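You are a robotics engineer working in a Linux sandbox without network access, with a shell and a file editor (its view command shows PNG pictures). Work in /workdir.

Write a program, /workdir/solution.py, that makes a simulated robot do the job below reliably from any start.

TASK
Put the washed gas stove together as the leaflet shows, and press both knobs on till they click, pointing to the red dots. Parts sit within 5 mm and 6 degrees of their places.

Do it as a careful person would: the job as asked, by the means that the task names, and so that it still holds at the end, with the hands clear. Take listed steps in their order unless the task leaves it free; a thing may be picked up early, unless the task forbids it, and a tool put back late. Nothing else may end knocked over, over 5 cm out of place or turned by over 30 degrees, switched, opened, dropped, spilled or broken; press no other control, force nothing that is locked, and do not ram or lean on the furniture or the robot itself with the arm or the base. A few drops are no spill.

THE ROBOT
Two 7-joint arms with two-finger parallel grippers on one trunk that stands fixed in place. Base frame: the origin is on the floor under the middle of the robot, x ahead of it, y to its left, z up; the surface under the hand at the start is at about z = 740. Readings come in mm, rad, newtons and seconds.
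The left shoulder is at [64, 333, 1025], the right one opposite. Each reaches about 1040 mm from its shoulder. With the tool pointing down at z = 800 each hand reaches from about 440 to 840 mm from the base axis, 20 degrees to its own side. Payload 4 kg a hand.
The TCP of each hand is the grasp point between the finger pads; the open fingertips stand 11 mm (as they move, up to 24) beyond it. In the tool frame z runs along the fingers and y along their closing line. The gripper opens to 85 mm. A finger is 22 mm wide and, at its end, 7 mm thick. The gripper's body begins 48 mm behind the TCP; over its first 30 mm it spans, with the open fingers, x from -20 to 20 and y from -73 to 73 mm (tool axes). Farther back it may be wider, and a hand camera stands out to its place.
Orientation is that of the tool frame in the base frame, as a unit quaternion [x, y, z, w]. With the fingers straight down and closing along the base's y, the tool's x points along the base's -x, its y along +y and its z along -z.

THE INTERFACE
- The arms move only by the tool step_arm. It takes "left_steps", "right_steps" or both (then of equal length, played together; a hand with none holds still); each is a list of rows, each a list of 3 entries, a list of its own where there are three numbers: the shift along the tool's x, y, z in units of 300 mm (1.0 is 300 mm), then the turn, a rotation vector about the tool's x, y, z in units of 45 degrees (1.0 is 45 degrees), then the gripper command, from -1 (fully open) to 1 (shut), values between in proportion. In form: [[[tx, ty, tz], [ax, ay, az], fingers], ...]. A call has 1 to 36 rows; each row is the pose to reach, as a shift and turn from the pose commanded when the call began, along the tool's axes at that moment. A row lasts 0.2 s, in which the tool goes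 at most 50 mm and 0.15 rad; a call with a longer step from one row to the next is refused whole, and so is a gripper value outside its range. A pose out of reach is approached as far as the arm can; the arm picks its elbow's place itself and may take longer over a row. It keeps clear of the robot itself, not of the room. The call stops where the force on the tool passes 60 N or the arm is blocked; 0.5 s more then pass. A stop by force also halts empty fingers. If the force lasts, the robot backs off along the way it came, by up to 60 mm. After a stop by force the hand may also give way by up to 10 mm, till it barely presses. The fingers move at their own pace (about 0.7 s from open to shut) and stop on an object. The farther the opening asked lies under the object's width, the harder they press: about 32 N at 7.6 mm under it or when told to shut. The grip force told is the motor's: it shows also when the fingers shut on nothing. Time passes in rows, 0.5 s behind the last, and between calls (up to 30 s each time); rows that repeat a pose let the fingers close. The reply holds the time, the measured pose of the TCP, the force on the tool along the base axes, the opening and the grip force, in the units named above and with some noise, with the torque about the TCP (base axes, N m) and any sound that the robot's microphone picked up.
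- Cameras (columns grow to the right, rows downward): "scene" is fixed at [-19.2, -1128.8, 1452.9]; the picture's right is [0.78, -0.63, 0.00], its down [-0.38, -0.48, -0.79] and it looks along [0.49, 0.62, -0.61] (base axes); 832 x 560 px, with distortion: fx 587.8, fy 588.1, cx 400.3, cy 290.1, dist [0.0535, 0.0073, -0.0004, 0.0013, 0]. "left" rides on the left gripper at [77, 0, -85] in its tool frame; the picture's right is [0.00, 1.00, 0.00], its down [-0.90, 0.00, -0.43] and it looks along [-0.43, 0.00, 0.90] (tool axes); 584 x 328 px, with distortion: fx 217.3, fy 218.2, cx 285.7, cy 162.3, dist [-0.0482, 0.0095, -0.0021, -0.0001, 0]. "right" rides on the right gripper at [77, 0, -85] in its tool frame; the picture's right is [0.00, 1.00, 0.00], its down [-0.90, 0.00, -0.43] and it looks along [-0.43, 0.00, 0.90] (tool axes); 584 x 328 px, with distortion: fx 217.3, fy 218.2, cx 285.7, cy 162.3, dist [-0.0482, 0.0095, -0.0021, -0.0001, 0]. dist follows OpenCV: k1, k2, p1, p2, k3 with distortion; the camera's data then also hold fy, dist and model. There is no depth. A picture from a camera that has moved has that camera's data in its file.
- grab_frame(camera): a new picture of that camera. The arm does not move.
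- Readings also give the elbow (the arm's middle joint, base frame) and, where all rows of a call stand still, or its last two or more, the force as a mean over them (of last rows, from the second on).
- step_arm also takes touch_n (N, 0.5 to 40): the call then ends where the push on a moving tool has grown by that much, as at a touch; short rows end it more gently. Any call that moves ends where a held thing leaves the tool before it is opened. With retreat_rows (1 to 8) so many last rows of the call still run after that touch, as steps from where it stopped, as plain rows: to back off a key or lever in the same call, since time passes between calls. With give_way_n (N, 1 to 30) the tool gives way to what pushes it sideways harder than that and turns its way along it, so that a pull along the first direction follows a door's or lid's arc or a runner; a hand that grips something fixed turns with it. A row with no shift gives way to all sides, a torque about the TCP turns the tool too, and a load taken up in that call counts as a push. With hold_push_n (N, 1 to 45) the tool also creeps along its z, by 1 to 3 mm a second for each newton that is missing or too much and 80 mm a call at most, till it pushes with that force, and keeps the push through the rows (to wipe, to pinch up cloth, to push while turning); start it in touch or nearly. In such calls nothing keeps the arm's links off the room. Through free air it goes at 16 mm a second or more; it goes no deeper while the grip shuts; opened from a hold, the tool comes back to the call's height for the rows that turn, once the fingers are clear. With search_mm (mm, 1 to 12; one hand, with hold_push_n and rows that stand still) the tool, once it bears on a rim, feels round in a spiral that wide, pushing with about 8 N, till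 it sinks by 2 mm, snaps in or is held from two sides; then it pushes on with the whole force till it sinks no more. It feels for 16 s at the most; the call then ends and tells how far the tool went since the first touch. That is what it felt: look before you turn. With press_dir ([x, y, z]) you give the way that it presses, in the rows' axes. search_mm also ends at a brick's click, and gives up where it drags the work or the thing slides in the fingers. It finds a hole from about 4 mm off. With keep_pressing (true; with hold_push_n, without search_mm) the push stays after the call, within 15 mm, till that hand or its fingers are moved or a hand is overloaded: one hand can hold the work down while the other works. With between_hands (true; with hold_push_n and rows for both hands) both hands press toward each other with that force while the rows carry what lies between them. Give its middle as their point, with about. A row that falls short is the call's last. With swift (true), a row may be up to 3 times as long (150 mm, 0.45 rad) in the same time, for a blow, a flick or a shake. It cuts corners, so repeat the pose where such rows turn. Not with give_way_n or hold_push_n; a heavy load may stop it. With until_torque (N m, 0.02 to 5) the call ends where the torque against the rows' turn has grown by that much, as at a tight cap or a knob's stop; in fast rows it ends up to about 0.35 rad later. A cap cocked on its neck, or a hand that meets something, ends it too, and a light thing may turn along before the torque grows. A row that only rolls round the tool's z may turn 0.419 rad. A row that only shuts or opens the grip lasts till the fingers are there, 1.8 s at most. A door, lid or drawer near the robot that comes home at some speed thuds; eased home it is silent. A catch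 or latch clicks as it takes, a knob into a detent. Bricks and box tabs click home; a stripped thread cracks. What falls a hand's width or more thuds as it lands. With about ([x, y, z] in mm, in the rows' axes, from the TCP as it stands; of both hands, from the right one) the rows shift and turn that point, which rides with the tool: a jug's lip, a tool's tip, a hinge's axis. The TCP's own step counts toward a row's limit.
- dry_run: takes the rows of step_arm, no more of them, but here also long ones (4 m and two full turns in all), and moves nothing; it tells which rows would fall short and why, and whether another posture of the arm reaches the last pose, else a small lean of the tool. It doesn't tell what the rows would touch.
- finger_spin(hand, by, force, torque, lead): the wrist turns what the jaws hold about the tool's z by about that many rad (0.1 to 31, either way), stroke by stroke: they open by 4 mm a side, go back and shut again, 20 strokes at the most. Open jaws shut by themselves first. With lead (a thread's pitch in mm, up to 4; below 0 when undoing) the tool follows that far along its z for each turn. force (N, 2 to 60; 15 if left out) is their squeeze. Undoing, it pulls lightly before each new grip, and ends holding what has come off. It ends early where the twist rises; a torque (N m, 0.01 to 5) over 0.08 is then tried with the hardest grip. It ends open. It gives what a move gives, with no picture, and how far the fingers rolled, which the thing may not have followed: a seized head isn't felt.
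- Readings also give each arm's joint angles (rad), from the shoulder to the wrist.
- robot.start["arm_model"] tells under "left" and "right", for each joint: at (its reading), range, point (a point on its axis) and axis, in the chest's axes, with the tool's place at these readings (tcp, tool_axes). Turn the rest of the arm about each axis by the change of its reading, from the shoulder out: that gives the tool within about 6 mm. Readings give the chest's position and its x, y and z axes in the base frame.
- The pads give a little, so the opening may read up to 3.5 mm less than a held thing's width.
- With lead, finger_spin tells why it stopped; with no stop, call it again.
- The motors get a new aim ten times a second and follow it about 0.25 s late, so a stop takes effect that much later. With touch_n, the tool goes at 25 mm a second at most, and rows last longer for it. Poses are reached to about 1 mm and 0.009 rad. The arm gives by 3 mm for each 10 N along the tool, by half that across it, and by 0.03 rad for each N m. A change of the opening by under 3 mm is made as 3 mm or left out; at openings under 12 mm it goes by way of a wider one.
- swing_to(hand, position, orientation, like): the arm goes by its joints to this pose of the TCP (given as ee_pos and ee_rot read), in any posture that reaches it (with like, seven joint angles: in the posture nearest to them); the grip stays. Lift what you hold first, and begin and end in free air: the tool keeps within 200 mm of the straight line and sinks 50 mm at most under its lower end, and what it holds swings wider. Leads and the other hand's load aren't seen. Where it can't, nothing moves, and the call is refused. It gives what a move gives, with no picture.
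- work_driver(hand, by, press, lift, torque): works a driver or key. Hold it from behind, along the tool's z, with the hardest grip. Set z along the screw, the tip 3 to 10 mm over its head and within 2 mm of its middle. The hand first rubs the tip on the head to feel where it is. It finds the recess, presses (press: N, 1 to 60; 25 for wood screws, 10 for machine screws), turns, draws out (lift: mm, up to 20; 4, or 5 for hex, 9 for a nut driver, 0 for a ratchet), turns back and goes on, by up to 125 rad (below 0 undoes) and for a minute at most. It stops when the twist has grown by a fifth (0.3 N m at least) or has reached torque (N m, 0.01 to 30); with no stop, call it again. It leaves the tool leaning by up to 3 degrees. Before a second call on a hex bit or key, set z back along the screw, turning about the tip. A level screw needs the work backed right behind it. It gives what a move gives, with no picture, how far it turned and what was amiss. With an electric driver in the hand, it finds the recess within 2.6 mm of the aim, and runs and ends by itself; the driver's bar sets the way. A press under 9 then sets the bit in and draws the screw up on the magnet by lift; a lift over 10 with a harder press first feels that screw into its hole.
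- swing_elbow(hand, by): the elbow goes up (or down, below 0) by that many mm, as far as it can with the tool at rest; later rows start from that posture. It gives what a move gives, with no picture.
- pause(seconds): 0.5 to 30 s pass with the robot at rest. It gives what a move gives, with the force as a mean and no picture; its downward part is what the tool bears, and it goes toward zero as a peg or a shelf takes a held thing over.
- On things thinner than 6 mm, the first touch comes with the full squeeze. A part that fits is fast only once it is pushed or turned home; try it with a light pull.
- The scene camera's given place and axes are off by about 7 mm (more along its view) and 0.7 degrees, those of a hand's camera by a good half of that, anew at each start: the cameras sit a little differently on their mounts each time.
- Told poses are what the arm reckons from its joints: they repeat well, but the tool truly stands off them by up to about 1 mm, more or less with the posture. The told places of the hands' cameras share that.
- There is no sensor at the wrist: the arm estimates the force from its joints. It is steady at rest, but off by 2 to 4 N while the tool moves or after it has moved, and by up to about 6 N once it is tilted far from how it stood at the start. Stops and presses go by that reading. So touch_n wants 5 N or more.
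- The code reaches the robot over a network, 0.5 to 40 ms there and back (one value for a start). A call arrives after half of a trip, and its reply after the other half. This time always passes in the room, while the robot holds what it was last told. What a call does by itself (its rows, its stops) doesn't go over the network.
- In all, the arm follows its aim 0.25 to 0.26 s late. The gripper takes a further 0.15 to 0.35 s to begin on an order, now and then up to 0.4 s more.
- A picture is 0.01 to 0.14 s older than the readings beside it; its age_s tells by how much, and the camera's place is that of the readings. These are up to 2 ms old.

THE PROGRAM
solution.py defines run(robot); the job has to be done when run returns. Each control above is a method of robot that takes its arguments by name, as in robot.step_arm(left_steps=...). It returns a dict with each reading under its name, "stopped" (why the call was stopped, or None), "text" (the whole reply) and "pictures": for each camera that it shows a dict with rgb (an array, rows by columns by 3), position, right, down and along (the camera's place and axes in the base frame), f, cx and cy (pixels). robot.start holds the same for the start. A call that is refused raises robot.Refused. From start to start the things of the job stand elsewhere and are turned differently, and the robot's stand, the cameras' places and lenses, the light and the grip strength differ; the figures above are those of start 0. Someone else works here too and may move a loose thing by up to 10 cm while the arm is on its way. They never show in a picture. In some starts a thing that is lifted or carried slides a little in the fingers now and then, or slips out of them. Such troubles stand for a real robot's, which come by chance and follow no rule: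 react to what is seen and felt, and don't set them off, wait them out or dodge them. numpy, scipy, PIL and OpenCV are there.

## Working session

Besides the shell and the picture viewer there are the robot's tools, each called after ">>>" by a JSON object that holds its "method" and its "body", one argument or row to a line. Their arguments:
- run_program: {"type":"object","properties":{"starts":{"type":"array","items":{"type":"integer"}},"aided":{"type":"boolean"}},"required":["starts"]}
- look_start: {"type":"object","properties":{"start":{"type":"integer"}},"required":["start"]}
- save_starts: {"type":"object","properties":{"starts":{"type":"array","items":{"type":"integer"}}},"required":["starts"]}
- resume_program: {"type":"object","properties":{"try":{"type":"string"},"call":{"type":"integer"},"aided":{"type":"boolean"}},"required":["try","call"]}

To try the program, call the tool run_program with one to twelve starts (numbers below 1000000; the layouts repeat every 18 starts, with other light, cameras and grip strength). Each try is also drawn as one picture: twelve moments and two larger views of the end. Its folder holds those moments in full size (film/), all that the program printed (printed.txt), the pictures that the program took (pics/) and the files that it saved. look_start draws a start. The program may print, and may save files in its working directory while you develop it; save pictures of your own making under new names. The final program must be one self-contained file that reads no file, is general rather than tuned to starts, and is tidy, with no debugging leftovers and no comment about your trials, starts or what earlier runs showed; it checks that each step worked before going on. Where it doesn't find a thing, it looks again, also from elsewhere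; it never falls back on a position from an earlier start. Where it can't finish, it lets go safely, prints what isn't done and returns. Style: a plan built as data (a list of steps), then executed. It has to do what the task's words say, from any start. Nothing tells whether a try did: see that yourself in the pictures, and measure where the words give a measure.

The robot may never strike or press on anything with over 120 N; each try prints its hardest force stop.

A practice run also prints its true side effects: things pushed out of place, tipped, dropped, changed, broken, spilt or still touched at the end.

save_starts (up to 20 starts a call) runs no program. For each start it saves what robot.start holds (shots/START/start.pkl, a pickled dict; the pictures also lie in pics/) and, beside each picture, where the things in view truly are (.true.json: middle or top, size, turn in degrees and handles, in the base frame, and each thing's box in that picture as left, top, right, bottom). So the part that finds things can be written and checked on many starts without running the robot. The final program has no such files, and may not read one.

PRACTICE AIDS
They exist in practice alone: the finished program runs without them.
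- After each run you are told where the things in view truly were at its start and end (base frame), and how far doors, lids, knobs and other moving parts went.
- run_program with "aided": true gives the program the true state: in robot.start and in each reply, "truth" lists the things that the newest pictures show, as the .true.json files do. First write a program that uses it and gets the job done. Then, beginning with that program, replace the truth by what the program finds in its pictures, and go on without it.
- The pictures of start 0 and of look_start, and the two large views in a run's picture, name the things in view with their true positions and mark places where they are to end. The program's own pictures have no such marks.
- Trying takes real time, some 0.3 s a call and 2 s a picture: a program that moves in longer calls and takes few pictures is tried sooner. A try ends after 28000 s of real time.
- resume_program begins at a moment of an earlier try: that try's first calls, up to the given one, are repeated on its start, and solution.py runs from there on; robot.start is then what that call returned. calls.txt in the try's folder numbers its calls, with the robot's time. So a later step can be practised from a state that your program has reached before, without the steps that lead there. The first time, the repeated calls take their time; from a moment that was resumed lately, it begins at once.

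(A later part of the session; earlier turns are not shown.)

```bash
cd /workdir && cat src/e_arm.py dev/hook.py dev/lib.py dev/mk.sh
```

```text
# ----------------------------------------------------------------------------- the arm

class Mishap(Exception):
    """A step did not go as meant; it may be tried again."""


DOWN = np.diag([-1.0, 1.0, -1.0])
SHOULDER = np.array([62.0, -331, 1025])
WRIST_LENGTH = 310.0
WRIST_REACH = 712.0
YAW_RANGE = (-35.0, 275.0)


def hand_pose(p, yaw, lean=0.0):
    """Fingers down, the camera looking along yaw; a lean tips the fingers away from the camera."""
    return Pose(np.asarray(p, float), turn(Z, yaw) @ turn(Y, -lean) @ DOWN)


def hand_yaw(pose):
    middle = np.mean(YAW_RANGE)
    return middle + wrap(Pose(pose.p, pose.R @ DOWN).yaw - middle)


def viewpoint(target, distance, yaw=0.0, lean=0.0, angle=10.0):
    """Hand pose from which the camera sees the target at this angle off the tool's axis."""
    R = hand_pose(target, yaw, lean).R
    return Pose(target - R @ (CAMERA_AT + distance * (turn(Y, -angle) @ Z)), R)


def within_reach(pose):
    """The pose, drawn level toward the shoulder if the arm cannot stretch so far."""
    arm = pose.at(-WRIST_LENGTH * Z) - SHOULDER
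    level = arm * [1, 1, 0]
    room = np.sqrt(max(WRIST_REACH ** 2 - arm[2] ** 2, 1.0))
    return pose.shifted(-level * max(0.0, 1 - room / np.linalg.norm(level)))


def interpolate(start, goals, pace, spin):
    """Poses through the goals, at most pace and spin apart, never across the wrist's stop."""
    def numbers(pose):
        yaw = hand_yaw(pose)
        return np.r_[pose.p, yaw, Rotation.from_matrix(turn(Z, -yaw) @ pose.R @ DOWN).as_rotvec(degrees=True)]

    poses, a = [], numbers(start)
    for b in map(numbers, goals):
        count = int(max(np.linalg.norm(b[:3] - a[:3]) / pace, np.linalg.norm(b[3:] - a[3:]) / spin)) + 1
        poses += [Pose(c[:3], turn(Z, c[3]) @ tilt(c[4:]) @ DOWN) for c in np.linspace(a, b, count + 1)[1:]]
        a = b
    return poses


class Arm:
    """One arm of the robot and its hand camera."""

    def __init__(self, robot, side):
        self.robot, self.side, self.reply = robot, side, robot.start
        self.opening = self.gap
        self.mount = Pose(np.zeros(3))

    @property
    def pose(self):
        return Pose(np.array(self.reply[self.side + "_ee_pos"], float),
                    Rotation.from_quat(self.reply[self.side + "_ee_rot"]).as_matrix())

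    @property
    def gap(self):
        return self.reply[self.side + "_finger_gap"]

    @property
    def heard_click(self):
        return any(word in str(self.reply.get("heard", "")) for word in ("snap", "click"))

    def _steps(self, poses):
        back, fingers = self.pose.inverse(), float(np.clip(1 - 2 * self.opening / 85, -1, 1))
        rows = [[(step.p / 300).tolist(), (Rotation.from_matrix(step.R).as_rotvec(degrees=True) / 45).tolist(),
                 fingers] for step in (back @ pose for pose in poses)]
        return {self.side + "_steps": rows}

    def play(self, poses, **options):
        """Run the poses as rows; returns why the arm stopped early, or None."""
        for k in range(0, len(poses), 22):
            self.reply = self.robot.step_arm(**self._steps(poses[k:k + 22]), **options)
            if self.reply["stopped"]:
                break
        return self.reply["stopped"]

    def can_reach(self, goals):
        poses = interpolate(self.pose, goals, 120, 40)
        return "fall short" not in self.robot.dry_run(**self._steps(poses))["text"]

    def move(self, goals, pace=45.0):
        """Go through free air, and come to rest at the last goal."""
        poses, last = [], self.pose
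        for goal in goals:
            poses += interpolate(last, [goal], pace, 7.5) + [goal]
            last = goal
        stopped = self.play(poses + [last] * 2)
        if stopped:
            raise Mishap(f"the arm was stopped: {stopped}")
        if np.linalg.norm(self.pose.p - last.p) > 8:
            raise Mishap("the arm fell short of its goal")

    def settle(self, goal, pace=15.0):
        """Go to a pose nearby and take out what the joints leave over."""
        for _ in range(3):
            self.move([goal], pace)
            if np.linalg.norm(self.pose.p - goal.p) < 0.45:
                break

    def feel(self, goal, force, pace=4.0):
        """Go slowly toward a pose; returns whether something stopped the hand."""
        return bool(self.play(interpolate(self.pose, [goal], pace, 3) + [goal], touch_n=force))

    def fingers(self, opening):
        self.opening = opening
        self.play([self.pose] * 5)

    def look(self):
        picture = self.robot.grab_frame(camera=self.side)["pictures"][self.side]
        return View(picture, self.pose, self.gap, self.mount)


# ---- dev hooks
import pickle, time, sys
np.set_printoptions(precision=1,suppress=True,linewidth=200)
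TN={'drip tray':DRIP_TRAY,'large burner head':LARGE_HEAD,'small burner head':SMALL_HEAD,'large brass burner cap':LARGE_CAP,'small brass burner cap':SMALL_CAP,'pan support':SUPPORT,'stove knob':KNOB}
LOG=open('log.txt','w'); N=[0]; TRUTH=[None]; JOB=[None]
def log(*a): print('%5.0f p%03d'%(JOB[0].arm.reply['t'] if JOB[0] else 0,N[0]),*a,file=LOG,flush=True)
def pk(p): return None if p is None else (p.p,p.R)
def _look(self):
    r=self.robot.grab_frame(camera=self.side); pic=r['pictures'][self.side]; N[0]+=1; TRUTH[0]=r.get('truth')
    d=dict(pic); d['state']={k:v for k,v in self.reply.items() if k not in('pictures','arm_model','truth')}; d['truth']=r.get('truth'); d['mount']=pk(self.mount)
    j=JOB[0]; d['stove']=pk(j.stove); d['load']=j.load and (j.load.kind.name,j.load.grip.width,pk(j.load.pose)); d['by']=sys._getframe(1).f_code.co_name
    d['rgb']=cv2.imencode('.png',np.asarray(pic['rgb']))[1]
    pickle.dump(d,open('p%03d.pkl'%N[0],'wb'))
    return View(pic,self.pose,self.gap,self.mount)
Arm.look=_look
def true_of(kind,p):
    T=[t for t in TRUTH[0] or [] if TN.get(t['name']) is kind]
    if not T: return ''
    t=min(T,key=lambda t:apart(np.array(t['centre']),p)); return 'true-est %s tilt %s'%(np.array(t['centre'])-p,t['tilt'])
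def mid(s): return s.pose.at(s.kind.height/2*Z)
def rv(R): return Rotation.from_matrix(R).as_rotvec(degrees=True)
def trace(what,L):
    j=JOB[0]; r=j.arm.reply
    if what=='load':
        b=L['before']; T=L['view'].tool
        log(' load',L['kind'].name,'gap',j.arm.gap,'steady %.2f'%L['steady'].score,(L['steady'].pose.p-b.p)@T.R,'slid %.2f'%L['slid'].score,(L['slid'].pose.p-b.p)@T.R,rv(L['slid'].pose.R@b.R.T)@T.R,'SLID' if L['best'] is L['slid'] else '',true_of(L['kind'],mid(L['best'])))
    elif what=='aim': log(' aim %.2f'%L['score'],L['found'] and L['found'][0].p-L['at'])
    elif what in('down','search'): log(' '+what,j.arm.pose.p-L['tool'](0).p,r['right_force'],r['stopped'] and r['stopped'][:60],r.get('heard'),'yaw %.0f'%hand_yaw(j.arm.pose))
    elif what=='press': log(' press',j.arm.pose.p,r['right_force'],r.get('heard'))
    elif what=='seat':
        s=L['seen']; log(' seat',s and ('%.2f'%s[0].score,s[0].pose.p-L['seat'].p,round(s[0].pose.yaw,1),true_of(L['kind'],mid(s[0]))))
    else: log(' '+what,L)
def wrapm(name,after):
    f=getattr(Job,name)
    def g(self,*a,**k):
        JOB[0]=self; r=f(self,*a,**k); after(self,r,*a); return r
    setattr(Job,name,g)
wrapm('park',lambda s,r:None)
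wrapm('learn_stove',lambda s,r:log('stove',s.stove.p,round(s.stove.yaw,2),s.arm.mount.p,rv(s.arm.mount.R)*10))
wrapm('look_over',lambda s,r,*a:log('over',a[0],['%s %.2f %s'%(x.kind.name,x.score,x.pose.p.round()) for x in r]))
wrapm('choose_grasp',lambda s,r,*a:log('grasp',a[0].kind.name,r and (r.p,round(hand_yaw(r)),round(Pose(r.p,r.R@DOWN).slant))))
_print=print
def print(*a,**k):
    if 'file' not in k: log('PRINT',*a)
    _print(*a,**k)
_play=Arm.play
def play(self,poses,**o):
    r=_play(self,poses,**o)
    if self.reply.get('heard') or (r and not o): log('  heard/stop',self.reply.get('heard'),r,self.pose.p)
    return r
Arm.play=play
import pickle,glob,json,sys,time
from PIL import Image
for _f in sorted(glob.glob('/workdir/src/*.py')): exec(compile(open(_f).read(),_f,'exec'))
def load(f):
    d=pickle.load(open(f,'rb'))
    if 'rgb' in d and d['rgb'].ndim<3: d['rgb']=cv2.imdecode(d['rgb'],1)
    return d
def trace(*a): pass
def tool_of(st,h='right'): return Pose(np.array(st[h+'_ee_pos'],float),Rotation.from_quat(st[h+'_ee_rot']).as_matrix())
NOM=Pose(np.zeros(3))
def mount_of(x): return NOM.nudged(np.asarray(x,float))
def pview(f,mount=NOM):
    p=load(f); st=p['state']; v=View(p,tool_of(st),st['right_finger_gap'],Pose(*p['mount']) if 'mount' in p else mount); v.d=p; v.truth=p.get('truth'); return v
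def sview(i,h):
    s=load(f'/workdir/shots/{i}/start.pkl'); v=View(s['pictures'][h],tool_of(s,h),s[h+'_finger_gap'],NOM)
    v.truth=json.load(open(f'/workdir/shots/{i}/pics/000_{h}.true.json'))['things']; return v
TN={'drip tray':DRIP_TRAY,'large burner head':LARGE_HEAD,'small burner head':SMALL_HEAD,'large brass burner cap':LARGE_CAP,'small brass burner cap':SMALL_CAP,'pan support':SUPPORT,'stove knob':KNOB}
def draw(v,items,centre=None,half=70,sc=4,gamma=0.8):
    if centre is None: u0,v0,w,h=0,0,640,360
    else:
        u,vv=v.pixels(np.array(centre,float)); u0,v0,w,h=int(u-half),int(vv-half),2*half,2*half
    im=cv2.warpAffine(v.rgb,np.array([[sc,0,-u0*sc],[0,sc,-v0*sc]],float),(int(w*sc),int(h*sc)),flags=cv2.INTER_CUBIC)
    im=np.ascontiguousarray((255*(np.clip(im,0,255)/255)**gamma).astype(np.uint8))
    cols=[(255,0,0),(0,255,0),(255,0,255),(0,255,255),(255,255,0)]
    for k,(o,pose) in enumerate(items):
        uv,n=v.trace(o,pose.p,pose.R); free=v.cells(uv)[2]
        for q,f in zip((uv-[u0,v0])*sc,free): cv2.circle(im,(int(round(q[0])),int(round(q[1]))),1,cols[k%5] if f else (90,90,255),-1)
    return np.ascontiguousarray(im[::-1,::-1])
def label(im,t):
    cv2.putText(im,t,(4,14),0,0.5,(255,0,255),1); return im
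def sheet(ims,cols,out='/workdir/pics/a.png'):
    h=max(i.shape[0] for i in ims);w=max(i.shape[1] for i in ims)
    W=np.zeros(((len(ims)+cols-1)//cols*h,cols*w,3),np.uint8)
    for k,im in enumerate(ims): W[k//cols*h:k//cols*h+im.shape[0],k%cols*w:k%cols*w+im.shape[1]]=im
    Image.fromarray(W).save(out)
np.set_printoptions(precision=2,suppress=True,linewidth=200)
def calof(d):
    a=pickle.load(open(d+'cal.pk','rb')); return Pose(a[0],a[1]),Pose(a[2],a[3])
cd /workdir; cat src/*.py dev/hook.py > solution.py; python -c "import ast;ast.parse(open('solution.py').read())"
```

```bash
cd /workdir && cat src/f_job.py
```

```text
# ----------------------------------------------------------------------------- the job

@dataclass
class Load:
    """A part in the fingers, with its pose in the tool's frame."""
    kind: Kind
    grip: Grip
    pose: Pose


def grasp_pose(part, grip, yaw, lean, side):
    """The tool's pose for one way of taking a part."""
    sine = np.sin(np.radians(lean))
    tips = (heading(yaw) * (grip.ahead + 12 * sine) + heading(yaw + 90) * side * grip.beside
            + (grip.tips + 11 * abs(sine)) * Z)
    return part @ hand_pose(tips, yaw, lean) @ Pose(-tip_length(grip.width) * Z)


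def backed_off(tool, by=65.0):
    return tool @ Pose(-by * Z)


def ahead_of(tool):
    """The level direction in which the camera looks."""
    return heading(hand_yaw(tool))


class Job:
    def __init__(self, robot):
        self.arm, self.idle_arm = Arm(robot, "right"), Arm(robot, "left")
        self.stove = None
        self.loose = []         # sightings of the parts that still lie about
        self.fitted = {}        # (kind, side): pose
        self.vacated = []       # roomy places that a part was taken from
        self.load = None
        self.lost_at = None     # where a part left the fingers without being checked

    # --- the room

    @property
    def tray_z(self):
        return self.stove.p[2] - STOVE_HEIGHT + TRAY_FLOOR

    def off_stove(self, points):
        """Level distance from the stove's body; below zero over it."""
        return (np.abs(self.stove.inverse().at(points)[..., :2] - STOVE_MIDDLE) - STOVE_HALF).max(-1)

    def off_leaflet(self, points):
        q = self.stove.inverse().at(points)
        return np.maximum(np.abs(q[..., 1]) - LEAFLET_HALF,
                          LEAFLET_FROM + (q[..., 2] + STOVE_HEIGHT) / LEAFLET_RISE - q[..., 0])

    def obstacles(self, but=None):
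        """Posts (x, y, top, radius) of all that stands about."""
        things = ([(STOVE_BULK, self.stove)] + [(kind.bulk, pose) for (kind, _), pose in self.fitted.items()]
                  + [(s.kind.bulk, s.pose) for s in self.loose if s is not but])
        return np.vstack([np.column_stack([pose.at(bulk[:, :3]), bulk[:, 3]]) for bulk, pose in things])

    def room(self, tool, opening, but=None):
        """The least distance of the hand from anything."""
        points, things = tool.at(hand_points(opening)), self.obstacles(but)
        things = things[apart(things[:, :3], tool.p) < 260]
        beside = apart(points[:, None], things[:, :3]) - things[:, 3]
        return min(np.maximum(beside, points[:, 2:] - things[:, 2]).min(initial=99),
                   np.maximum(self.off_stove(points), points[:, 2] - self.stove.p[2] + 8).min(),
                   self.off_leaflet(points).min(), points[:, 2].min() - self.tray_z + 10)

    # --- getting about

    def raised(self, tool):
        """The pose lifted until the hand and its load pass over everything on the stove."""
        points = hand_points(self.load.grip.width if self.load else 0.0)
        if self.load:
            points = np.vstack([points, self.load.pose.at(spots(0, self.load.kind.radius))])
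        return within_reach(tool.shifted(max(0.0, self.obstacles()[:, 2].max() + 20 - tool.at(points)[:, 2].min()) * Z))

    def route(self, goal):
        """Up, across in front of the leaflet, and down."""
        start, end = self.raised(self.arm.pose), self.raised(goal)
        way = [start] if np.linalg.norm(start.p - self.arm.pose.p) > 3 else []
        if apart(start.p, end.p) > 100:
            between = interpolate(start, [end], 20, 180)
            places = self.stove.inverse().at([pose.p for pose in between])
            near = np.flatnonzero((np.abs(places[:, 1]) < LEAFLET_HALF + 70) & (places[:, 0] > 55))
            for k in sorted({near[0], near[-1]}) if len(near) else []:
                way.append(between[k].shifted((55 - places[k, 0]) * self.stove.R[:, 0]))
        return way + [end] + ([goal] if np.linalg.norm(end.p - goal.p) > 0.1 else [])

    def travel(self, goal):
        self.arm.move(self.route(goal), 30 if self.load else 45)

    def first_feasible(self, options, opening, path, but=None):
        """Of (cost, tool pose) options the cheapest with room for the hand and within the arm's reach."""
        rated = []
        for cost, tool in sorted(options, key=lambda option: option[0]):
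            if len(rated) >= 8 and cost > min(r[0] for r in rated):
                break
            yaw, stops = hand_yaw(tool), path(tool)
            if YAW_RANGE[0] <= yaw <= YAW_RANGE[1] and all(apart(within_reach(q).p, q.p) < 0.01 for q in stops):
                room = self.room(tool, opening, but)
                if room > 2:
                    rated.append((cost + 0.5 * max(0, 10 - room), tool, stops))
        for _, tool, stops in sorted(rated, key=lambda r: r[0])[:8]:
            if self.arm.can_reach(self.route(stops[0]) + stops[1:]):
                return tool
        return None

    def effort(self, tool):
        """What speaks against a pose of the hand: a long turn, a yaw near the wrist's stops, a slant."""
        yaw = hand_yaw(tool)
        return (abs(yaw - hand_yaw(self.arm.pose)) / 120 + max(0, 10 - yaw, yaw - 190) / 40
                + Pose(tool.p, tool.R @ DOWN).slant / 6)

    # --- finding

    def park(self):
        self.idle_arm.move([hand_pose([330, 330, 1100], 0)])

    def learn_stove(self):
        """Find the stove, and use it to learn how the camera really sits on the hand."""
        self.arm.opening = 85
        for x, y in ((460, -390), (460, -150), (460, -630), (600, -390), (340, -390)):
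            self.arm.move([within_reach(hand_pose([x, y, 1070], 0, -8))])
            views = [self.arm.look()]
            rough = find_stove(views[0])
            if rough:
                break
        else:
            raise Mishap("the stove is not to be seen")
        for yaw, lean, angle in ((0, -25, 20), (0, 0, 12), (0, 20, 10), (90, -15, 24), (180, 0, 16), (180, 20, 12)):
            self.arm.move([rough @ viewpoint(-20 * X, 220, yaw, lean, angle)])
            views.append(self.arm.look())
        self.stove, self.arm.mount = calibrate(views, rough)

    def look_over(self, spot, distance, yaw=None):
        """Look down on a place and note the loose parts that lie there; returns those."""
        if yaw is None:
            yaw = 45 if self.stove.inverse().at(spot)[1] > -LEAFLET_HALF else 20
        self.arm.opening = 85
        for lean in (-10, 0, 10, 20):
            goal = viewpoint(spot, distance, yaw, lean, 20)
            if apart(within_reach(goal).p, goal.p) < 25:
                break
        goal = self.raised(goal)
        while self.room(goal, 85) < 20:
            goal = within_reach(goal.shifted(-15 * self.stove.R[:, 0] + 5 * Z))
        self.travel(goal)
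        view = self.arm.look()
        seen = self.detect(view, spot, distance)
        self.loose = seen + [s for s in self.loose if not self.outdated(s, view, seen)]
        return seen

    def outdated(self, old, view, seen):
        shown = view.sees(old.pose.at(old.kind.face)).all() and apart(old.pose.p, view.camera.p) < 200
        return shown or any(apart(old.pose.p, s.pose.p) < old.kind.radius for s in seen)

    def detect(self, view, spot, reach):
        """The parts that are still wanted and stand upright about a place."""
        eye = view.camera.p

        def on_counter(grid):
            passing = grid + (eye - grid) * (self.stove.p[2] - self.tray_z) / (eye[2] - self.tray_z)
            return (self.off_stove(grid) > 0) & (self.off_stove(passing) > 0) & (self.off_leaflet(grid) > 0)

        def on_stove(grid):
            return self.off_stove(grid) < 0

        found = []
        for kind in {kind for kind, side in SEATS if (kind, side) not in self.fitted}:
            found += candidates(view, kind, np.r_[spot[:2], self.tray_z], reach, where=on_counter)
            if self.lost_at is not None:
                found += candidates(view, kind, np.r_[spot[:2], self.stove.p[2] + 1], reach, where=on_stove)
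        return [s for s in distinct(found) if not any(kind is s.kind and apart(pose.p, s.pose.p) < 15
                                                      for (kind, _), pose in self.fitted.items())]

    def beside_stove(self, side, x=20.0, y=420.0):
        return np.r_[self.stove.at([x, side * y, 0])[:2], self.tray_z]

    def survey(self):
        for side in (LEFT, RIGHT):
            self.look_over(self.beside_stove(side), 340, 90)

    def locate(self, kind, side):
        """A fresh sighting of a part, from where it was last or else from further round."""
        seat = self.seat(kind, side).p
        known = sorted((s.pose.p for s in self.loose if s.kind is kind), key=lambda p: apart(p, seat))
        known = [self.lost_at] if self.lost_at is not None else known[:1]
        places = [(p, distance, yaw) for p in known for distance, yaw in ((250, None), (340, 110))]
        places += [(self.beside_stove(s, x, y), 340, 90) for x, y in ((20, 420), (20, 600), (20, 260))
                   for s in (side, -side)]
        places += [(self.stove.p, 280, 0)]
        for spot, distance, yaw in places:
            seen = [s for s in self.look_over(spot, distance, yaw) if s.kind is kind]
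            if seen:
                return min(seen, key=lambda s: apart(s.pose.p, spot))
        raise Mishap(f"the {kind.name} is not to be seen")

    # --- picking

    def choose_grasp(self, part, grip):
        leans = np.arange(-grip.lean, grip.lean + 1, 8)
        tools = [grasp_pose(part.pose, grip, yaw, lean, side) for yaw in np.arange(0.0, 360, grip.step)
                 for lean in leans for side in ((1, -1) if grip.beside else (1,))]
        return self.first_feasible([(self.effort(tool), tool) for tool in tools], grip.opening,
                                   lambda tool: [backed_off(tool), tool, tool.shifted(30 * Z)], but=part)

    def pick(self, part, grip, tool):
        kind = part.kind
        self.arm.opening = grip.opening
        self.travel(backed_off(tool))
        view = self.arm.look()
        near = candidates(view, kind, part.pose.p, 8, count=1)
        if not near or not near[0].sure or apart(near[0].pose.p, part.pose.p) > 6:
            raise Mishap(f"the {kind.name} is no longer where it was")
        start = near[0].pose
        pose = start.nudged(adjust(lambda x: [(v, None, kind.outline, start.nudged(x)) for v in (part.view, view)],
                                   (3, 3, 3, 3, 3, 3)))
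        yaw = part.pose.yaw + (wrap(pose.yaw - part.pose.yaw, kind.period) if kind.period else 0)
        pose = Pose(pose.p, (pose.R @ turn(Z, -pose.yaw) if pose.slant > 4 else np.eye(3)) @ turn(Z, yaw))
        tool = pose @ part.pose.inverse() @ tool
        self.arm.move([backed_off(tool, 40)])
        if self.arm.feel(tool, 9) and np.linalg.norm(self.arm.pose.p - tool.p) > 3:
            self.arm.move([backed_off(tool)], 15)
            raise Mishap(f"the fingers met something beside the {kind.name}")
        self.arm.fingers(0)
        if not grip.width - 3 < self.arm.gap < grip.width + 3:
            self.arm.fingers(grip.opening)
            self.arm.move([backed_off(tool)], 15)
            raise Mishap(f"the fingers missed the {kind.name}")
        self.load = Load(kind, grip, tool.inverse() @ pose)
        self.load.pose = self.load.pose.shifted((tool.p - self.arm.pose.p) @ tool.R * [1, 0, 1])
        self.loose.remove(part)
        self.lost_at = None
        if kind is DRIP_TRAY and self.off_stove(pose.p) > 0:
            self.vacated.append(pose.p)
        self.arm.move([self.arm.pose.shifted(30 * Z)], 10)
        self.check_load()

    def holding(self):
        return self.load.grip.width - 3 < self.arm.gap

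    def check_load(self):
        """Measure how the part sits in the fingers; returns the view."""
        kind, grip = self.load.kind, self.load.grip
        if not self.holding():
            raise Mishap(f"the {kind.name} slipped out of the fingers")
        view = self.arm.look()
        before = view.tool @ self.load.pose
        steady = Sighting(kind, refine(view, kind.outline, before, (2, 2, 1, 0, 0, 2)), view)
        pads, closing = view.tool.at((tip_length(grip.width) - 6) * Z), view.tool.R[:, 1]
        slides = np.array([(x, 0, z) for x in np.arange(-14, 14.1) for z in np.arange(-4, 14.1)]) @ view.tool.R.T
        guesses = []
        for angle in np.arange(-40, 41, 4.0):
            swung = Pose(pads, turn(closing, angle)) @ before.shifted(-pads)
            scores = view.match(kind.outline, swung.p + slides, swung.R)
            guesses.append((scores.max(), swung.shifted(slides[scores.argmax()])))
        guess = max(guesses, key=lambda g: g[0])[1]
        slid = Sighting(kind, refine(view, kind.outline, guess, (3, 3, 3, 5, 5, 3)), view)
        swing = np.degrees(np.arccos(min(1.0, slid.pose.R[:, 2] @ before.R[:, 2])))
        best = slid if slid.score > steady.score + 0.08 or (swing > 3 and slid.score > steady.score) else steady
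        trace("load", locals())
        if best.score < 0.6 * kind.sure:
            raise Mishap(f"the {kind.name} does not show in the fingers")
        self.load.pose = view.tool.inverse() @ best.pose
        return view

    # --- placing

    def seat(self, kind, side):
        at = (STEM_AT if kind is KNOB else SOCKET_AT)[side] + kind.seat * Z
        return self.stove @ level_pose(at, 45 if kind is SUPPORT else 0)

    def choose_placing(self, place, step, lift):
        """The pose near place, turned in such steps, at which the load is best put down."""
        back = self.load.pose.inverse()
        tools = [place @ level_pose([0, 0, 0], yaw) @ back for yaw in np.arange(0.0, 360, step)]
        tool = self.first_feasible([(self.effort(t), t) for t in tools], self.load.grip.width + 14,
                                   lambda t: [t.shifted(lift * Z + self.load.kind.aside * ahead_of(t)), t])
        if tool is None:
            raise Mishap(f"there is no way to put the {self.load.kind.name} down")
        return tool @ self.load.pose

    def aim(self, view, kind, side):
        """Where a part has to go, by what it goes on or round."""
        seat = self.seat(kind, side).p
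        if kind is KNOB:
            outline, at = STEM, self.stove.at(STEM_AT[side])
        elif kind in (DRIP_TRAY, LARGE_HEAD, SMALL_HEAD):
            outline, at = SOCKET[side], self.stove.at(SOCKET_AT[side])
        else:
            below = [other for other, s in self.fitted if s == side][-1]
            outline, at = below.body, self.fitted[below, side].p
            seat = np.r_[self.fitted[DRIP_TRAY if kind is SUPPORT else below, side].p[:2], seat[2]]
        found = [refine(view, outline, Pose(p), (2, 2, 0, 0, 0, 0)) for p in scan(view, outline, at, 6)]
        score = view.match(outline, found[0].p, found[0].R, strict=True) if found else 0
        trace("aim", locals())
        if score < 0.45:
            raise Mishap(f"the seat of the {kind.name} is not where it was")
        return seat + found[0].p - at

    def place(self, side):
        kind = self.load.kind
        lift = kind.entry - kind.seat + 5
        goal = self.choose_placing(self.seat(kind, side), kind.period or 15, lift + 10)

        def tool(up, ahead=0.0):
            pose = goal @ self.load.pose.inverse()
            return pose.shifted(up * Z + ahead * ahead_of(pose))

        self.travel(self.raised(tool(lift + 10, kind.aside)))
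        self.check_load()
        self.arm.move([tool(lift + (10 if kind.aside else 2), kind.aside)], 15)
        goal = Pose(self.aim(self.check_load(), kind, side), goal.R)
        for _ in range(3):
            self.arm.settle(tool(lift))
            self.check_load()
            if apart(self.arm.pose.p, tool(lift).p) < 0.8:
                break
        self.arm.feel(tool(-3), 6, pace=3)
        trace("down", locals())
        if self.arm.pose.p[2] > tool(0).p[2] + 4 and kind.aside and self.holding():
            self.arm.play([self.arm.pose] * 5, hold_push_n=10, search_mm=4)
            trace("search", locals())
        if self.arm.pose.p[2] > tool(0).p[2] + 4 or not self.holding():
            self.arm.move([self.arm.pose.shifted((lift + 5) * Z)], 8)
            raise Mishap(f"the {kind.name} did not go down on its seat")
        if kind is KNOB:
            self.press_home()
        self.let_go()

    def press_home(self):
        for force in (26, 36):
            self.arm.play([self.arm.pose] * 10, hold_push_n=force)
            trace("press", locals())
            if self.arm.heard_click:
                return
        raise Mishap("the knob did not click")

    def let_go(self):
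        tool, self.lost_at = self.arm.pose, self.arm.pose.at(self.load.pose.p)
        opening, self.load = self.load.grip.width + 14, None
        self.arm.fingers(opening)
        self.arm.move([tool.shifted(20 * Z)], 8)
        self.arm.move([within_reach(tool.shifted(65 * Z))], 25)

    def set_down(self):
        """Put the load down on a free place that the arm reaches well."""
        kind, things = self.load.kind, self.obstacles()
        places = self.vacated + [self.beside_stove(side, x, y) for side in (LEFT, RIGHT)
                                 for x in (-60, 0) for y in (380, 450)]
        places.sort(key=lambda p: apart(p, self.arm.pose.p) + 300 * all(p is not v for v in self.vacated))
        free = [p for p in places if (apart(things[:, :3], p) - things[:, 3]).min() > kind.radius + 20]
        place = level_pose((free or places)[0], 30)
        goal = self.choose_placing(place, 360 if kind is KNOB and self.can_turn_to(place) else 15, 25)
        self.travel((goal @ self.load.pose.inverse()).shifted(25 * Z))
        self.check_load()
        self.arm.feel((goal @ self.load.pose.inverse()).shifted(-6 * Z), 6, pace=3)
        self.let_go()

    def can_turn_to(self, place):
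        return 0 < hand_yaw(place @ self.load.pose.inverse()) < 230

    def check_seat(self, kind, side):
        """Look whether a part sits where it should, and note it if so."""
        seat, view = self.seat(kind, side), self.arm.look()
        seen = candidates(view, kind, seat.p, 8, count=1)
        trace("seat", locals())
        if not seen or seen[0].score < 0.75 * kind.sure or apart(seen[0].pose.p, seat.p) > 4:
            raise Mishap(f"the {kind.name} does not show on its seat")
        if kind.period and abs(wrap(seen[0].pose.yaw - seat.yaw, kind.period)) > 4.5:
            raise Mishap(f"the {kind.name} is turned on its seat")
        self.fitted[kind, side] = level_pose(np.r_[seen[0].pose.p[:2], seat.p[2]], seat.yaw)
        self.lost_at = None

    def fit(self, kind, side):
        if not self.load:
            part = self.locate(kind, side)
            tool = self.choose_grasp(part, kind.grip)
            if tool is None and kind is KNOB:
                self.bring_nearer(part)
                part = self.locate(kind, side)
                tool = self.choose_grasp(part, kind.grip)
            if tool is None:
                raise Mishap(f"there is no way to take the {kind.name}")
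            self.pick(part, kind.grip, tool)
        self.place(side)
        self.check_seat(kind, side)

    def bring_nearer(self, knob):
        """A knob is pressed on by its bar, which takes an upright hand; by its base it can be fetched."""
        tool = self.choose_grasp(knob, KNOB_BY_BASE)
        if tool is None:
            raise Mishap("there is no way to take the knob")
        self.pick(knob, KNOB_BY_BASE, tool)
        self.set_down()

    def recover(self):
        """After a mishap: take stock of what the hand holds."""
        if self.load and not self.holding():
            p = self.arm.pose.at(self.load.pose.p)
            self.lost_at = np.r_[p[:2], self.stove.p[2] if self.off_stove(p) < 0 else self.tray_z]
            self.load = None
        if self.load and self.load.grip is not self.load.kind.grip:
            self.set_down()

    def withdraw(self):
        if self.load:
            self.set_down()
        if self.stove:
            self.travel(hand_pose(self.stove.at([-40, -150, 230]), 20))


# ----------------------------------------------------------------------------- the plan

SEATS = [(DRIP_TRAY, LEFT), (DRIP_TRAY, RIGHT), (LARGE_HEAD, LEFT), (SMALL_HEAD, RIGHT),
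         (LARGE_CAP, LEFT), (SMALL_CAP, RIGHT), (SUPPORT, LEFT), (SUPPORT, RIGHT), (KNOB, LEFT), (KNOB, RIGHT)]
TRIES = 6


@dataclass(frozen=True)
class Step:
    what: str
    action: object
    arguments: tuple = ()


def make_plan():
    return ([Step("take the left hand out of the way", Job.park),
             Step("find the stove", Job.learn_stove),
             Step("look over the washed parts", Job.survey)]
            + [Step(f"fit the {kind.name} on the {'left' if side == LEFT else 'right'}", Job.fit, (kind, side))
               for kind, side in SEATS]
            + [Step("take the hand clear", Job.withdraw)])


def carry_out(job, step):
    for attempt in range(TRIES):
        try:
            if attempt:
                job.recover()
            step.action(job, *step.arguments)
            return True
        except (Mishap, job.arm.robot.Refused) as trouble:
            print(f"{step.what}: {trouble}")
    return False


def run(robot):
    job, plan = Job(robot), make_plan()
    for number, step in enumerate(plan):
        if not carry_out(job, step):
            carry_out(job, plan[-1])
            print("Not done:", "; ".join(left.what for left in plan[number:-1]))
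            return
    print("The stove is put together.")
```

```bash
cd /workdir && cat runs/012_start1/log.txt | cut -c1-230 | head -170
```

```text
   22 p007 stove [ 475.3 -341.4  814.6] -0.28 [-0.6  5.7  2.7] [1.5 1.8 2.1]
   27 p008 over [497.3  78.5 744.1] ['small burner cap 0.99 [374. 128. 744.]', 'knob 0.94 [588. 154. 744.]', 'pan support 0.84 [581.  19. 744.]', 'drip tray 0.68 [397.  -6. 745.]', 'small burner head 0.61 [483. 143. 744.]']
   34 p009 over [ 493.3 -761.5  744.1] ['large burner cap 0.99 [ 375. -812.  744.]', 'drip tray 0.95 [ 421. -684.  745.]', 'knob 0.94 [ 581. -875.  744.]', 'pan support 0.82 [ 597. -740.  744.]', 'large burner head 0.80 [ 480. -84
   42 p010 over [396.8  -6.4 744.6] ['small burner cap 0.82 [374. 127. 744.]', 'small burner head 0.75 [483. 143. 744.]', 'drip tray 0.74 [398.  -6. 743.]', 'pan support 0.53 [581.  18. 744.]']
   42 p010 grasp drip tray (array([354.3,  37.5, 774.8]), 45, 0)
   54 p012  load drip tray gap 4.8 steady 0.84 [-0.7  1.7  1.4] slid 0.73 [-2.1  0.1  4.2] [ 1.5 -0.   0. ]  true-est [-0.4 -0.1  1.2] tilt 0
   58 p013  load drip tray gap 4.8 steady 0.78 [-1.  -0.7  1.2] slid 0.80 [-1.1 -0.8  1.6] [ 0.3  0.4 -0. ]  true-est [-2.3 -0.1  2.2] tilt 0
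   61 p014  load drip tray gap 4.8 steady 0.81 [-0.   0.2  0.6] slid 0.80 [0.  0.1 0.8] [0.3 0.5 0. ]  true-est [-2.  -0.6  2.1] tilt 1
   61 p014  aim 0.94 [-0.9  0.6  0. ]
   65 p015  load drip tray gap 4.8 steady 0.78 [ 0.  -0.1  0.2] slid 0.81 [ 0.  -0.2  0.3] [-0.   0.6 -0. ]  true-est [-2.6 -0.1  2.1] tilt 1
   68 p015  down [-0.5 -0.8 -2.8] [-0.5, -0.4, 1.9] None None yaw 45
   73 p016  seat ('0.72', array([-0.9,  1.6, -1.4]), np.float64(-0.0), 'true-est [-1.1 -1.2  1.3] tilt 0')
   77 p017 over [ 420.7 -683.9  744.6] ['large burner cap 0.97 [ 374. -812.  744.]', 'large burner head 0.95 [ 479. -846.  744.]', 'knob 0.89 [ 581. -875.  744.]', 'drip tray 0.86 [ 420. -683.  744.]', 'pan support 0.55 [ 597. -74
   77 p017 grasp drip tray (array([ 435.9, -742.6,  775.9]), 15, 0)
   89 p019  load drip tray gap 4.8 steady 0.96 [-1.4 -1.4  0.7] slid 0.96 [-1.5 -1.3  1.1] [-0.3  0.3  0. ]  true-est [-0.2 -0.5 -0.2] tilt 0
   93 p020  load drip tray gap 4.8 steady 0.70 [-0.5  0.2  1.6] slid 0.81 [-0.2 -0.3  0.9] [ 1.7 -0.  -0. ] SLID true-est [-0.6 -0.1  0.9] tilt 1
   95 p021  load drip tray gap 4.8 steady 0.82 [0.  0.  0.3] slid 0.81 [-1.1  1.   2.2] [-1.3  0.4  0. ]  true-est [-0.5 -0.1  1.1] tilt 0
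   95 p021  aim 0.97 [ 1.   0.1 -0. ]
  100 p022  load drip tray gap 4.8 steady 0.80 [-0.3 -0.   0.6] slid 0.82 [-0.2 -0.1  0.4] [ 0.2 -0.  -0. ]  true-est [-0.7 -0.7  0.5] tilt 0
  102 p022  down [ 0.6 -0.5  0.1] [0.6, 0.7, 1.9] stopped in row 8 (right hand): the force on the tool changed None yaw 14
  107 p023  seat ('0.45', array([2.5, 2.3, 0. ]), np.float64(-0.0), 'true-est [-1.2 -2.9 -0.1] tilt 0')
  110 p024 over [ 479.2 -846.1  744.1] ['large burner cap 0.98 [ 374. -811.  744.]', 'large burner head 0.98 [ 480. -846.  745.]', 'knob 0.93 [ 581. -875.  744.]', 'pan support 0.83 [ 597. -740.  743.]']
  110 p024 grasp large burner head (array([ 479.5, -846. ,  777.1]), 15, 0)
  122 p026  load large burner head gap 56.8 steady 0.76 [-0.8  0.4  0.5] slid 0.80 [-1.6  0.3  1.1] [ 0.8 -0.9 -0. ]  true-est [-0.  -0.6  0.3] tilt 0
  130 p027  load large burner head gap 56.8 steady 0.69 [-0.2 -0.   0.1] slid 0.72 [-1.   0.1  0.8] [-0.3 -0.8  0. ]  true-est [-1.1  0.   0.4] tilt 0
  132 p028  load large burner head gap 56.8 steady 0.72 [ 0.1 -0.  -0. ] slid 0.74 [-0.2 -0.1  0.2] [ 0.3 -0.3  0. ]  true-est [-1.1 -0.2  0.4] tilt 1
  132 p028  aim 0.86 [-0.8  0.6  0. ]
  137 p029  load large burner head gap 56.8 steady 0.61 [ 0.1  0.1 -0.3] slid 0.70 [-1.5  0.1  0.9] [ 0.4 -1.7 -0. ] SLID true-est [-1.5 -0.9  2. ] tilt 0
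  139 p029  down [ 0.5 -0.2 -1.2] [-0.8, 1.5, 2.3] stopped in row 7 (right hand): the force on the tool changed None yaw 15
  144 p030  seat ('0.87', array([-1.6, -0.3,  0.5]), np.float64(-0.0), 'true-est [-0.3 -0.3 -0.6] tilt 0')
  148 p031 over [483.5 142.6 743.7] ['small burner cap 0.99 [373. 128. 744.]', 'knob 0.92 [587. 154. 744.]', 'small burner head 0.83 [482. 144. 744.]', 'pan support 0.81 [580.  19. 743.]']
  148 p031 grasp small burner head (array([482.3, 143.6, 778.6]), 45, 0)
  160 p033  load small burner head gap 46.0 steady 0.66 [-2.   0.3  1.8] slid 0.71 [-3.5  0.4  3. ] [-0.4 -1.3  0. ]  true-est [-0.  -1.   0.8] tilt 0
  167 p034  load small burner head gap 45.6 steady 0.74 [ 0.1 -0.1  0.1] slid 0.79 [-1.1 -0.1  1.1] [-0.1 -1.3 -0. ]  true-est [ 0.  -0.8  1.1] tilt 0
  169 p035  load small burner head gap 45.6 steady 0.76 [-0.6  0.   0.3] slid 0.79 [-1.6  0.1  1.1] [-0.1 -1.   0. ]  true-est [-0.8 -0.8  1.2] tilt 1
  169 p035  aim 0.94 [0.1 0.3 0. ]
  174 p036  load small burner head gap 45.6 steady 0.73 [ 0.2  0.  -0.1] slid 0.76 [-0.7  0.1  0.7] [-0.4 -1.2 -0. ]  true-est [-0.4 -0.7  0.9] tilt 1
  176 p036  down [-0.   0.4 -1.1] [-0.7, -2.1, 0.5] stopped in row 7 (right hand): the force on the tool changed None yaw 45
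  182 p037  seat ('0.91', array([-0.7, -0.2,  0.9]), np.float64(-0.0), 'true-est [-0.   0.6 -1. ] tilt 0')
  184 p038 over [ 374.4 -810.7  744.2] ['large burner cap 0.98 [ 375. -812.  744.]', 'pan support 0.57 [ 597. -741.  744.]']
  184 p038 grasp large burner cap (array([ 374.8, -811.8,  766.9]), 15, 0)
  196 p040  load large burner cap gap 58.8 steady 0.79 [-0.9  0.5  0.7] slid 0.91 [-2.4  0.3  1.6] [-0.4  2.7 -0. ] SLID true-est [-2.8 -1.  -1.1] tilt 0
  203 p041  load large burner cap gap 58.8 steady 0.81 [-1.  0.  1.] slid 0.83 [-1.   0.   1.1] [0.1 0.7 0. ]  true-est [-4.  -1.2 -0.7] tilt 3
  205 p042  load large burner cap gap 58.8 steady 0.82 [-0.4  0.   0.3] slid 0.79 [-0.   0.  -0.2] [0.7 0.7 0. ]  true-est [-4.1 -1.  -0.4] tilt 3
  205 p042  aim 0.85 [ 0.2  0.3 -0. ]
  208 p043  load large burner cap gap 58.8 steady 0.81 [-0.2 -0.1  0.5] slid 0.83 [ 3.4 -0.1 -4.3] [ 0.4  4.7 -0. ] SLID true-est [-1.1 -1.  -4.9] tilt 3
  210 p044  load large burner cap gap 58.8 steady 0.88 [-0.2 -0.1 -0.2] slid 0.88 [-1.5  0.4  1.5] [-0.8 -1.5  0.1]  true-est [-0.9 -0.6 -4.4] tilt 7
  212 p044  down [-0.3 -0.7  4.6] [0.9, 1.3, 0.2] stopped in row 4 (right hand): the force on the tool changed None yaw 15
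  229 p044  search [ 3.6 -1.3  4.1] [-0.6, 5.8, 6.3] None None yaw 19
  231 p044 PRINT fit the large burner cap on the left: the large burner cap did not go down on its seat
  233 p045  load large burner cap gap 58.8 steady 0.48 [ 1.7 -0.  -0.4] slid 0.79 [1.  0.1 2.4] [-0.2  0.5  0. ] SLID true-est [-0.6  0.1 -1.6] tilt 0
  234 p046  load large burner cap gap 58.8 steady 0.85 [-0.1 -0.1  0.1] slid 0.88 [ 0.  -0.2 -0.1] [-0.3  0.4  0. ]  true-est [-1.3 -0.5 -2.6] tilt 0
  234 p046  aim 0.76 [1.6 0.1 0. ]
  238 p047  load large burner cap gap 58.8 steady 0.82 [-0.4  0.2  0.2] slid 0.77 [-1.3 -0.2  4.4] [  0.7 -10.9  -0.1]  true-est [-1.1 -0.6 -2. ] tilt 1
  240 p047  down [0.3 0.5 1.5] [0.9, 0.1, 0.8] stopped in row 6 (right hand): the force on the tool changed None yaw 15
  246 p048  seat ('0.86', array([ 0.4, -0.1,  0.2]), np.float64(-0.0), 'true-est [-1.3 -0.5 -0.3] tilt 0')
  249 p049 over [372.9 127.6 744.1] ['small burner cap 0.98 [374. 127. 744.]', 'pan support 0.78 [580.  18. 744.]']
  249 p049 grasp small burner cap (array([373.9, 127. , 769.1]), 45, 0)
  260 p051  load small burner cap gap 48.0 steady 0.83 [-0.2  0.4 -0.5] slid 0.89 [-1.9  0.   1.5] [ 1.3 -3.5 -0. ] SLID true-est [-0.7 -0.8 -0.5] tilt 0
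  267 p052  load small burner cap gap 48.0 steady 0.98 [ 0.5  0.1 -0.3] slid 0.98 [ 1.4  0.2 -1.4] [-0.8  2.4 -0.1]  true-est [-0.3 -1.  -0.1] tilt 4
  269 p053  load small burner cap gap 48.0 steady 0.67 [-0.  -0.  -0.3] slid 0.86 [-2.8  0.2  1.3] [0.3 7.2 0. ] SLID true-est [-3.4 -3.8  1.4] tilt 4
  269 p053  aim 0.85 [-0.   0.6  0. ]
  275 p054  load small burner cap gap 48.0 steady 0.69 [-0.4  0.4 -0.3] slid 0.75 [ 2.8 -0.3 -1.3] [-1.1 -2.2  0.1]  true-est [-3.6 -4.6  0.9] tilt 3
  278 p055  load small burner cap gap 48.0 steady 0.71 [ 0.1 -0.5  0.2] slid 0.71 [ 3.2 -0.4 -1.9] [-2.2 -3.9  0.2] SLID true-est [-0.7 -0.7 -0.8] tilt 4
  282 p056  load small burner cap gap 48.0 steady 0.58 [-0.2 -0.6  1.3] slid 0.93 [-0.8 -0.1  0.6] [1.6 8.6 0. ] SLID true-est [-2.3 -2.1 -0.6] tilt 1
  284 p056  down [1.  0.9 0.5] [1.3, 0.2, -0.4] stopped in row 7 (right hand): the force on the tool changed None yaw 45
  290 p057  seat ('0.85', array([-1. , -0.3, -0.1]), np.float64(0.0), 'true-est [-0.7 -0.3 -0. ] tilt 0')
  294 p058 over [580.5  18.1 744.4] ['knob 0.91 [587. 155. 744.]', 'pan support 0.85 [580.  19. 744.]']
  294 p058 grasp pan support (array([613.5,  57. , 801.9]), 48, 0)
  306 p060  load pan support gap 3.6 steady 0.72 [-0.3 -0.  -0.1] slid 0.72 [-0.3  0.1 -0.1] [ 0.3 -0.2  0.3]  true-est [ 0.  -0.1 -0.5] tilt 0
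  311 p061  load pan support gap 3.6 steady 0.71 [0.2 0.3 0.1] slid 0.71 [0.3 0.5 0.1] [ 0.4 -0.2 -0.1]  true-est [-0.   0.1 -0.3] tilt 0
  314 p062  load pan support gap 3.6 steady 0.72 [0.1 0.3 0. ] slid 0.74 [0.1 0.6 0. ] [ 0.6 -0.1  0.3]  true-est [ 0.5 -0.  -0.5] tilt 0
  314 p062  aim 0.99 [-1.2  0.2  0. ]
  317 p063  load pan support gap 3.6 steady 0.71 [ 0.  -0.3  0. ] slid 0.73 [ 0.   0.1 -0. ] [ 0.7 -0.1  0.3]  true-est [ 0.3  0.4 -0.2] tilt 0
  320 p063  down [ 0.1 -0.4  0.7] [0.3, -0.3, -2.5] stopped in row 8 (right hand): the force on the tool changed None yaw 45
  325 p064  seat ('0.46', array([ 1.8,  2. , -2.9]), np.float64(46.5), 'true-est [-3.7 -0.6  3.3] tilt 0')
  330 p065 over [ 596.9 -740.7  743.9] ['knob 0.91 [ 581. -875.  744.]', 'pan support 0.80 [ 597. -740.  744.]']
  330 p065 grasp pan support (array([ 639.6, -713.2,  801.9]), 32, 0)
  341 p067  load pan support gap 4.0 steady 0.65 [-0.3  0.7  0.1] slid 0.66 [-0.3  1.   0.1] [ 0.6 -0.   0.4]  true-est [ 0.2 -0.2 -0.4] tilt 0
  346 p068  load pan support gap 3.6 steady 0.73 [ 0.1 -0.2  0.1] slid 0.74 [0.1 0.1 0.1] [ 0.7 -0.1  0.2]  true-est [ 0.3 -0.  -0.1] tilt 0
  349 p069  load pan support gap 3.6 steady 0.73 [ 0.1 -0.2  0. ] slid 0.71 [ 0. -0.  0.] [ 0.5 -0.   0.1]  true-est [ 0.  -0.2  0.2] tilt 0
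  349 p069  aim 0.99 [-0.6 -0.2  0. ]
  352 p070  load pan support gap 3.6 steady 0.73 [-0.1  0.1 -0. ] slid 0.72 [-0.1  0.3 -0. ] [ 0.4 -0.1  0.1]  true-est [0.2 0.1 0.2] tilt 0
  355 p070  down [ 0.3 -0.1  0.6] [-0.4, 0.2, -1.0] stopped in row 9 (right hand): the force on the tool changed None yaw 45
  360 p071  seat ('0.61', array([2.9, 1.8, 0.3]), np.float64(44.9), 'true-est [-0.5 -0.4  0.2] tilt 0')
  364 p072 over [587.4 155.  743.8] ['knob 0.93 [587. 155. 744.]']
  364 p072 grasp knob None
  364 p072 grasp knob (array([586. , 154. , 771.9]), 39, 8)
  375 p074  load knob gap 34.8 steady 0.81 [-0.   0.3  0.8] slid 0.77 [-0.2  0.4  1.2] [-0.1  1.2  0.2]  true-est [ 0.4  0.3 -1.7] tilt 0
  381 p075  load knob gap 34.8 steady 0.82 [-0.1 -0.2  0.4] slid 0.82 [-0.1 -0.2  0.6] [0.4 1.  0.8]  true-est [-0.4  0.6 -0.4] tilt 1
  392 p076 over [397.1  -7.2 745. ] ['knob 0.93 [397.  -7. 744.]']
  392 p076 grasp knob (array([397.5,  -6.8, 783.7]), 29, 0)
  404 p078  load knob gap 10.0 steady 0.73 [-0.1  0.2  0. ] slid 0.77 [ 0.3 -0.1 -3.2] [  0.8 -11.1  -0.2] SLID true-est [ 2.1  0.8 -2.8] tilt 1
  408 p079  load knob gap 10.0 steady 0.72 [-0.   0.1  0.2] slid 0.81 [-1.1  0.2 10.4] [ 0.3 26.1  0.5] SLID true-est [-2.9 -0.3  8.2] tilt 11
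  411 p080  load knob gap 10.0 steady 0.85 [ 0.4 -0.2 -0.2] slid 0.69 [-5.3  0.4  4.8] [-1.5 11.6  0.5]  true-est [-6.1  0.1  5.8] tilt 15
  411 p080  aim 0.97 [-0.1 -0.1  0. ]
  415 p081  load knob gap 10.0 steady 0.83 [-0.2 -0.  -0.2] slid 0.64 [-6.8  0.5  6.4] [-1.3 10.5  0.2]  true-est [-6.1 -0.2  5.5] tilt 15
  418 p081  down [ 0.7 -0.1  4.2] [0.2, 2.5, 1.9] stopped in row 7 (right hand): the force on the tool changed None yaw 0
  436 p081  search [ 4.5  0.5 -3. ] [-0.1, -3.7, 10.9] None None yaw 0
  436 p081  press [ 345.7 -295.6  857.8] [-4.0, -4.3, 19.6] None
  437 p081  press [ 347.  -295.4  854.5] [-6.3, -5.1, 23.4] None
  437 p081 PRINT fit the knob on the left: the knob did not click
  437 p081 PRINT fit the knob on the left: there is no way to put the knob down
  437 p081 PRINT fit the knob on the left: there is no way to put the knob down
  437 p081 PRINT fit the knob on the left: there is no way to put the knob down
  437 p081 PRINT fit the knob on the left: there is no way to put the knob down
  437 p081 PRINT fit the knob on the left: there is no way to put the knob down
  444 p082  load knob gap 10.0 steady 0.69 [ 1.2  0.4 -0.4] slid 0.72 [-4.1  0.8 -0.1] [-0.6 11.5  0.8] SLID true-est [-11.7  -7.8   6.1] tilt 7
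  457 p082 PRINT Not done: fit the knob on the left; fit the knob on the right
```

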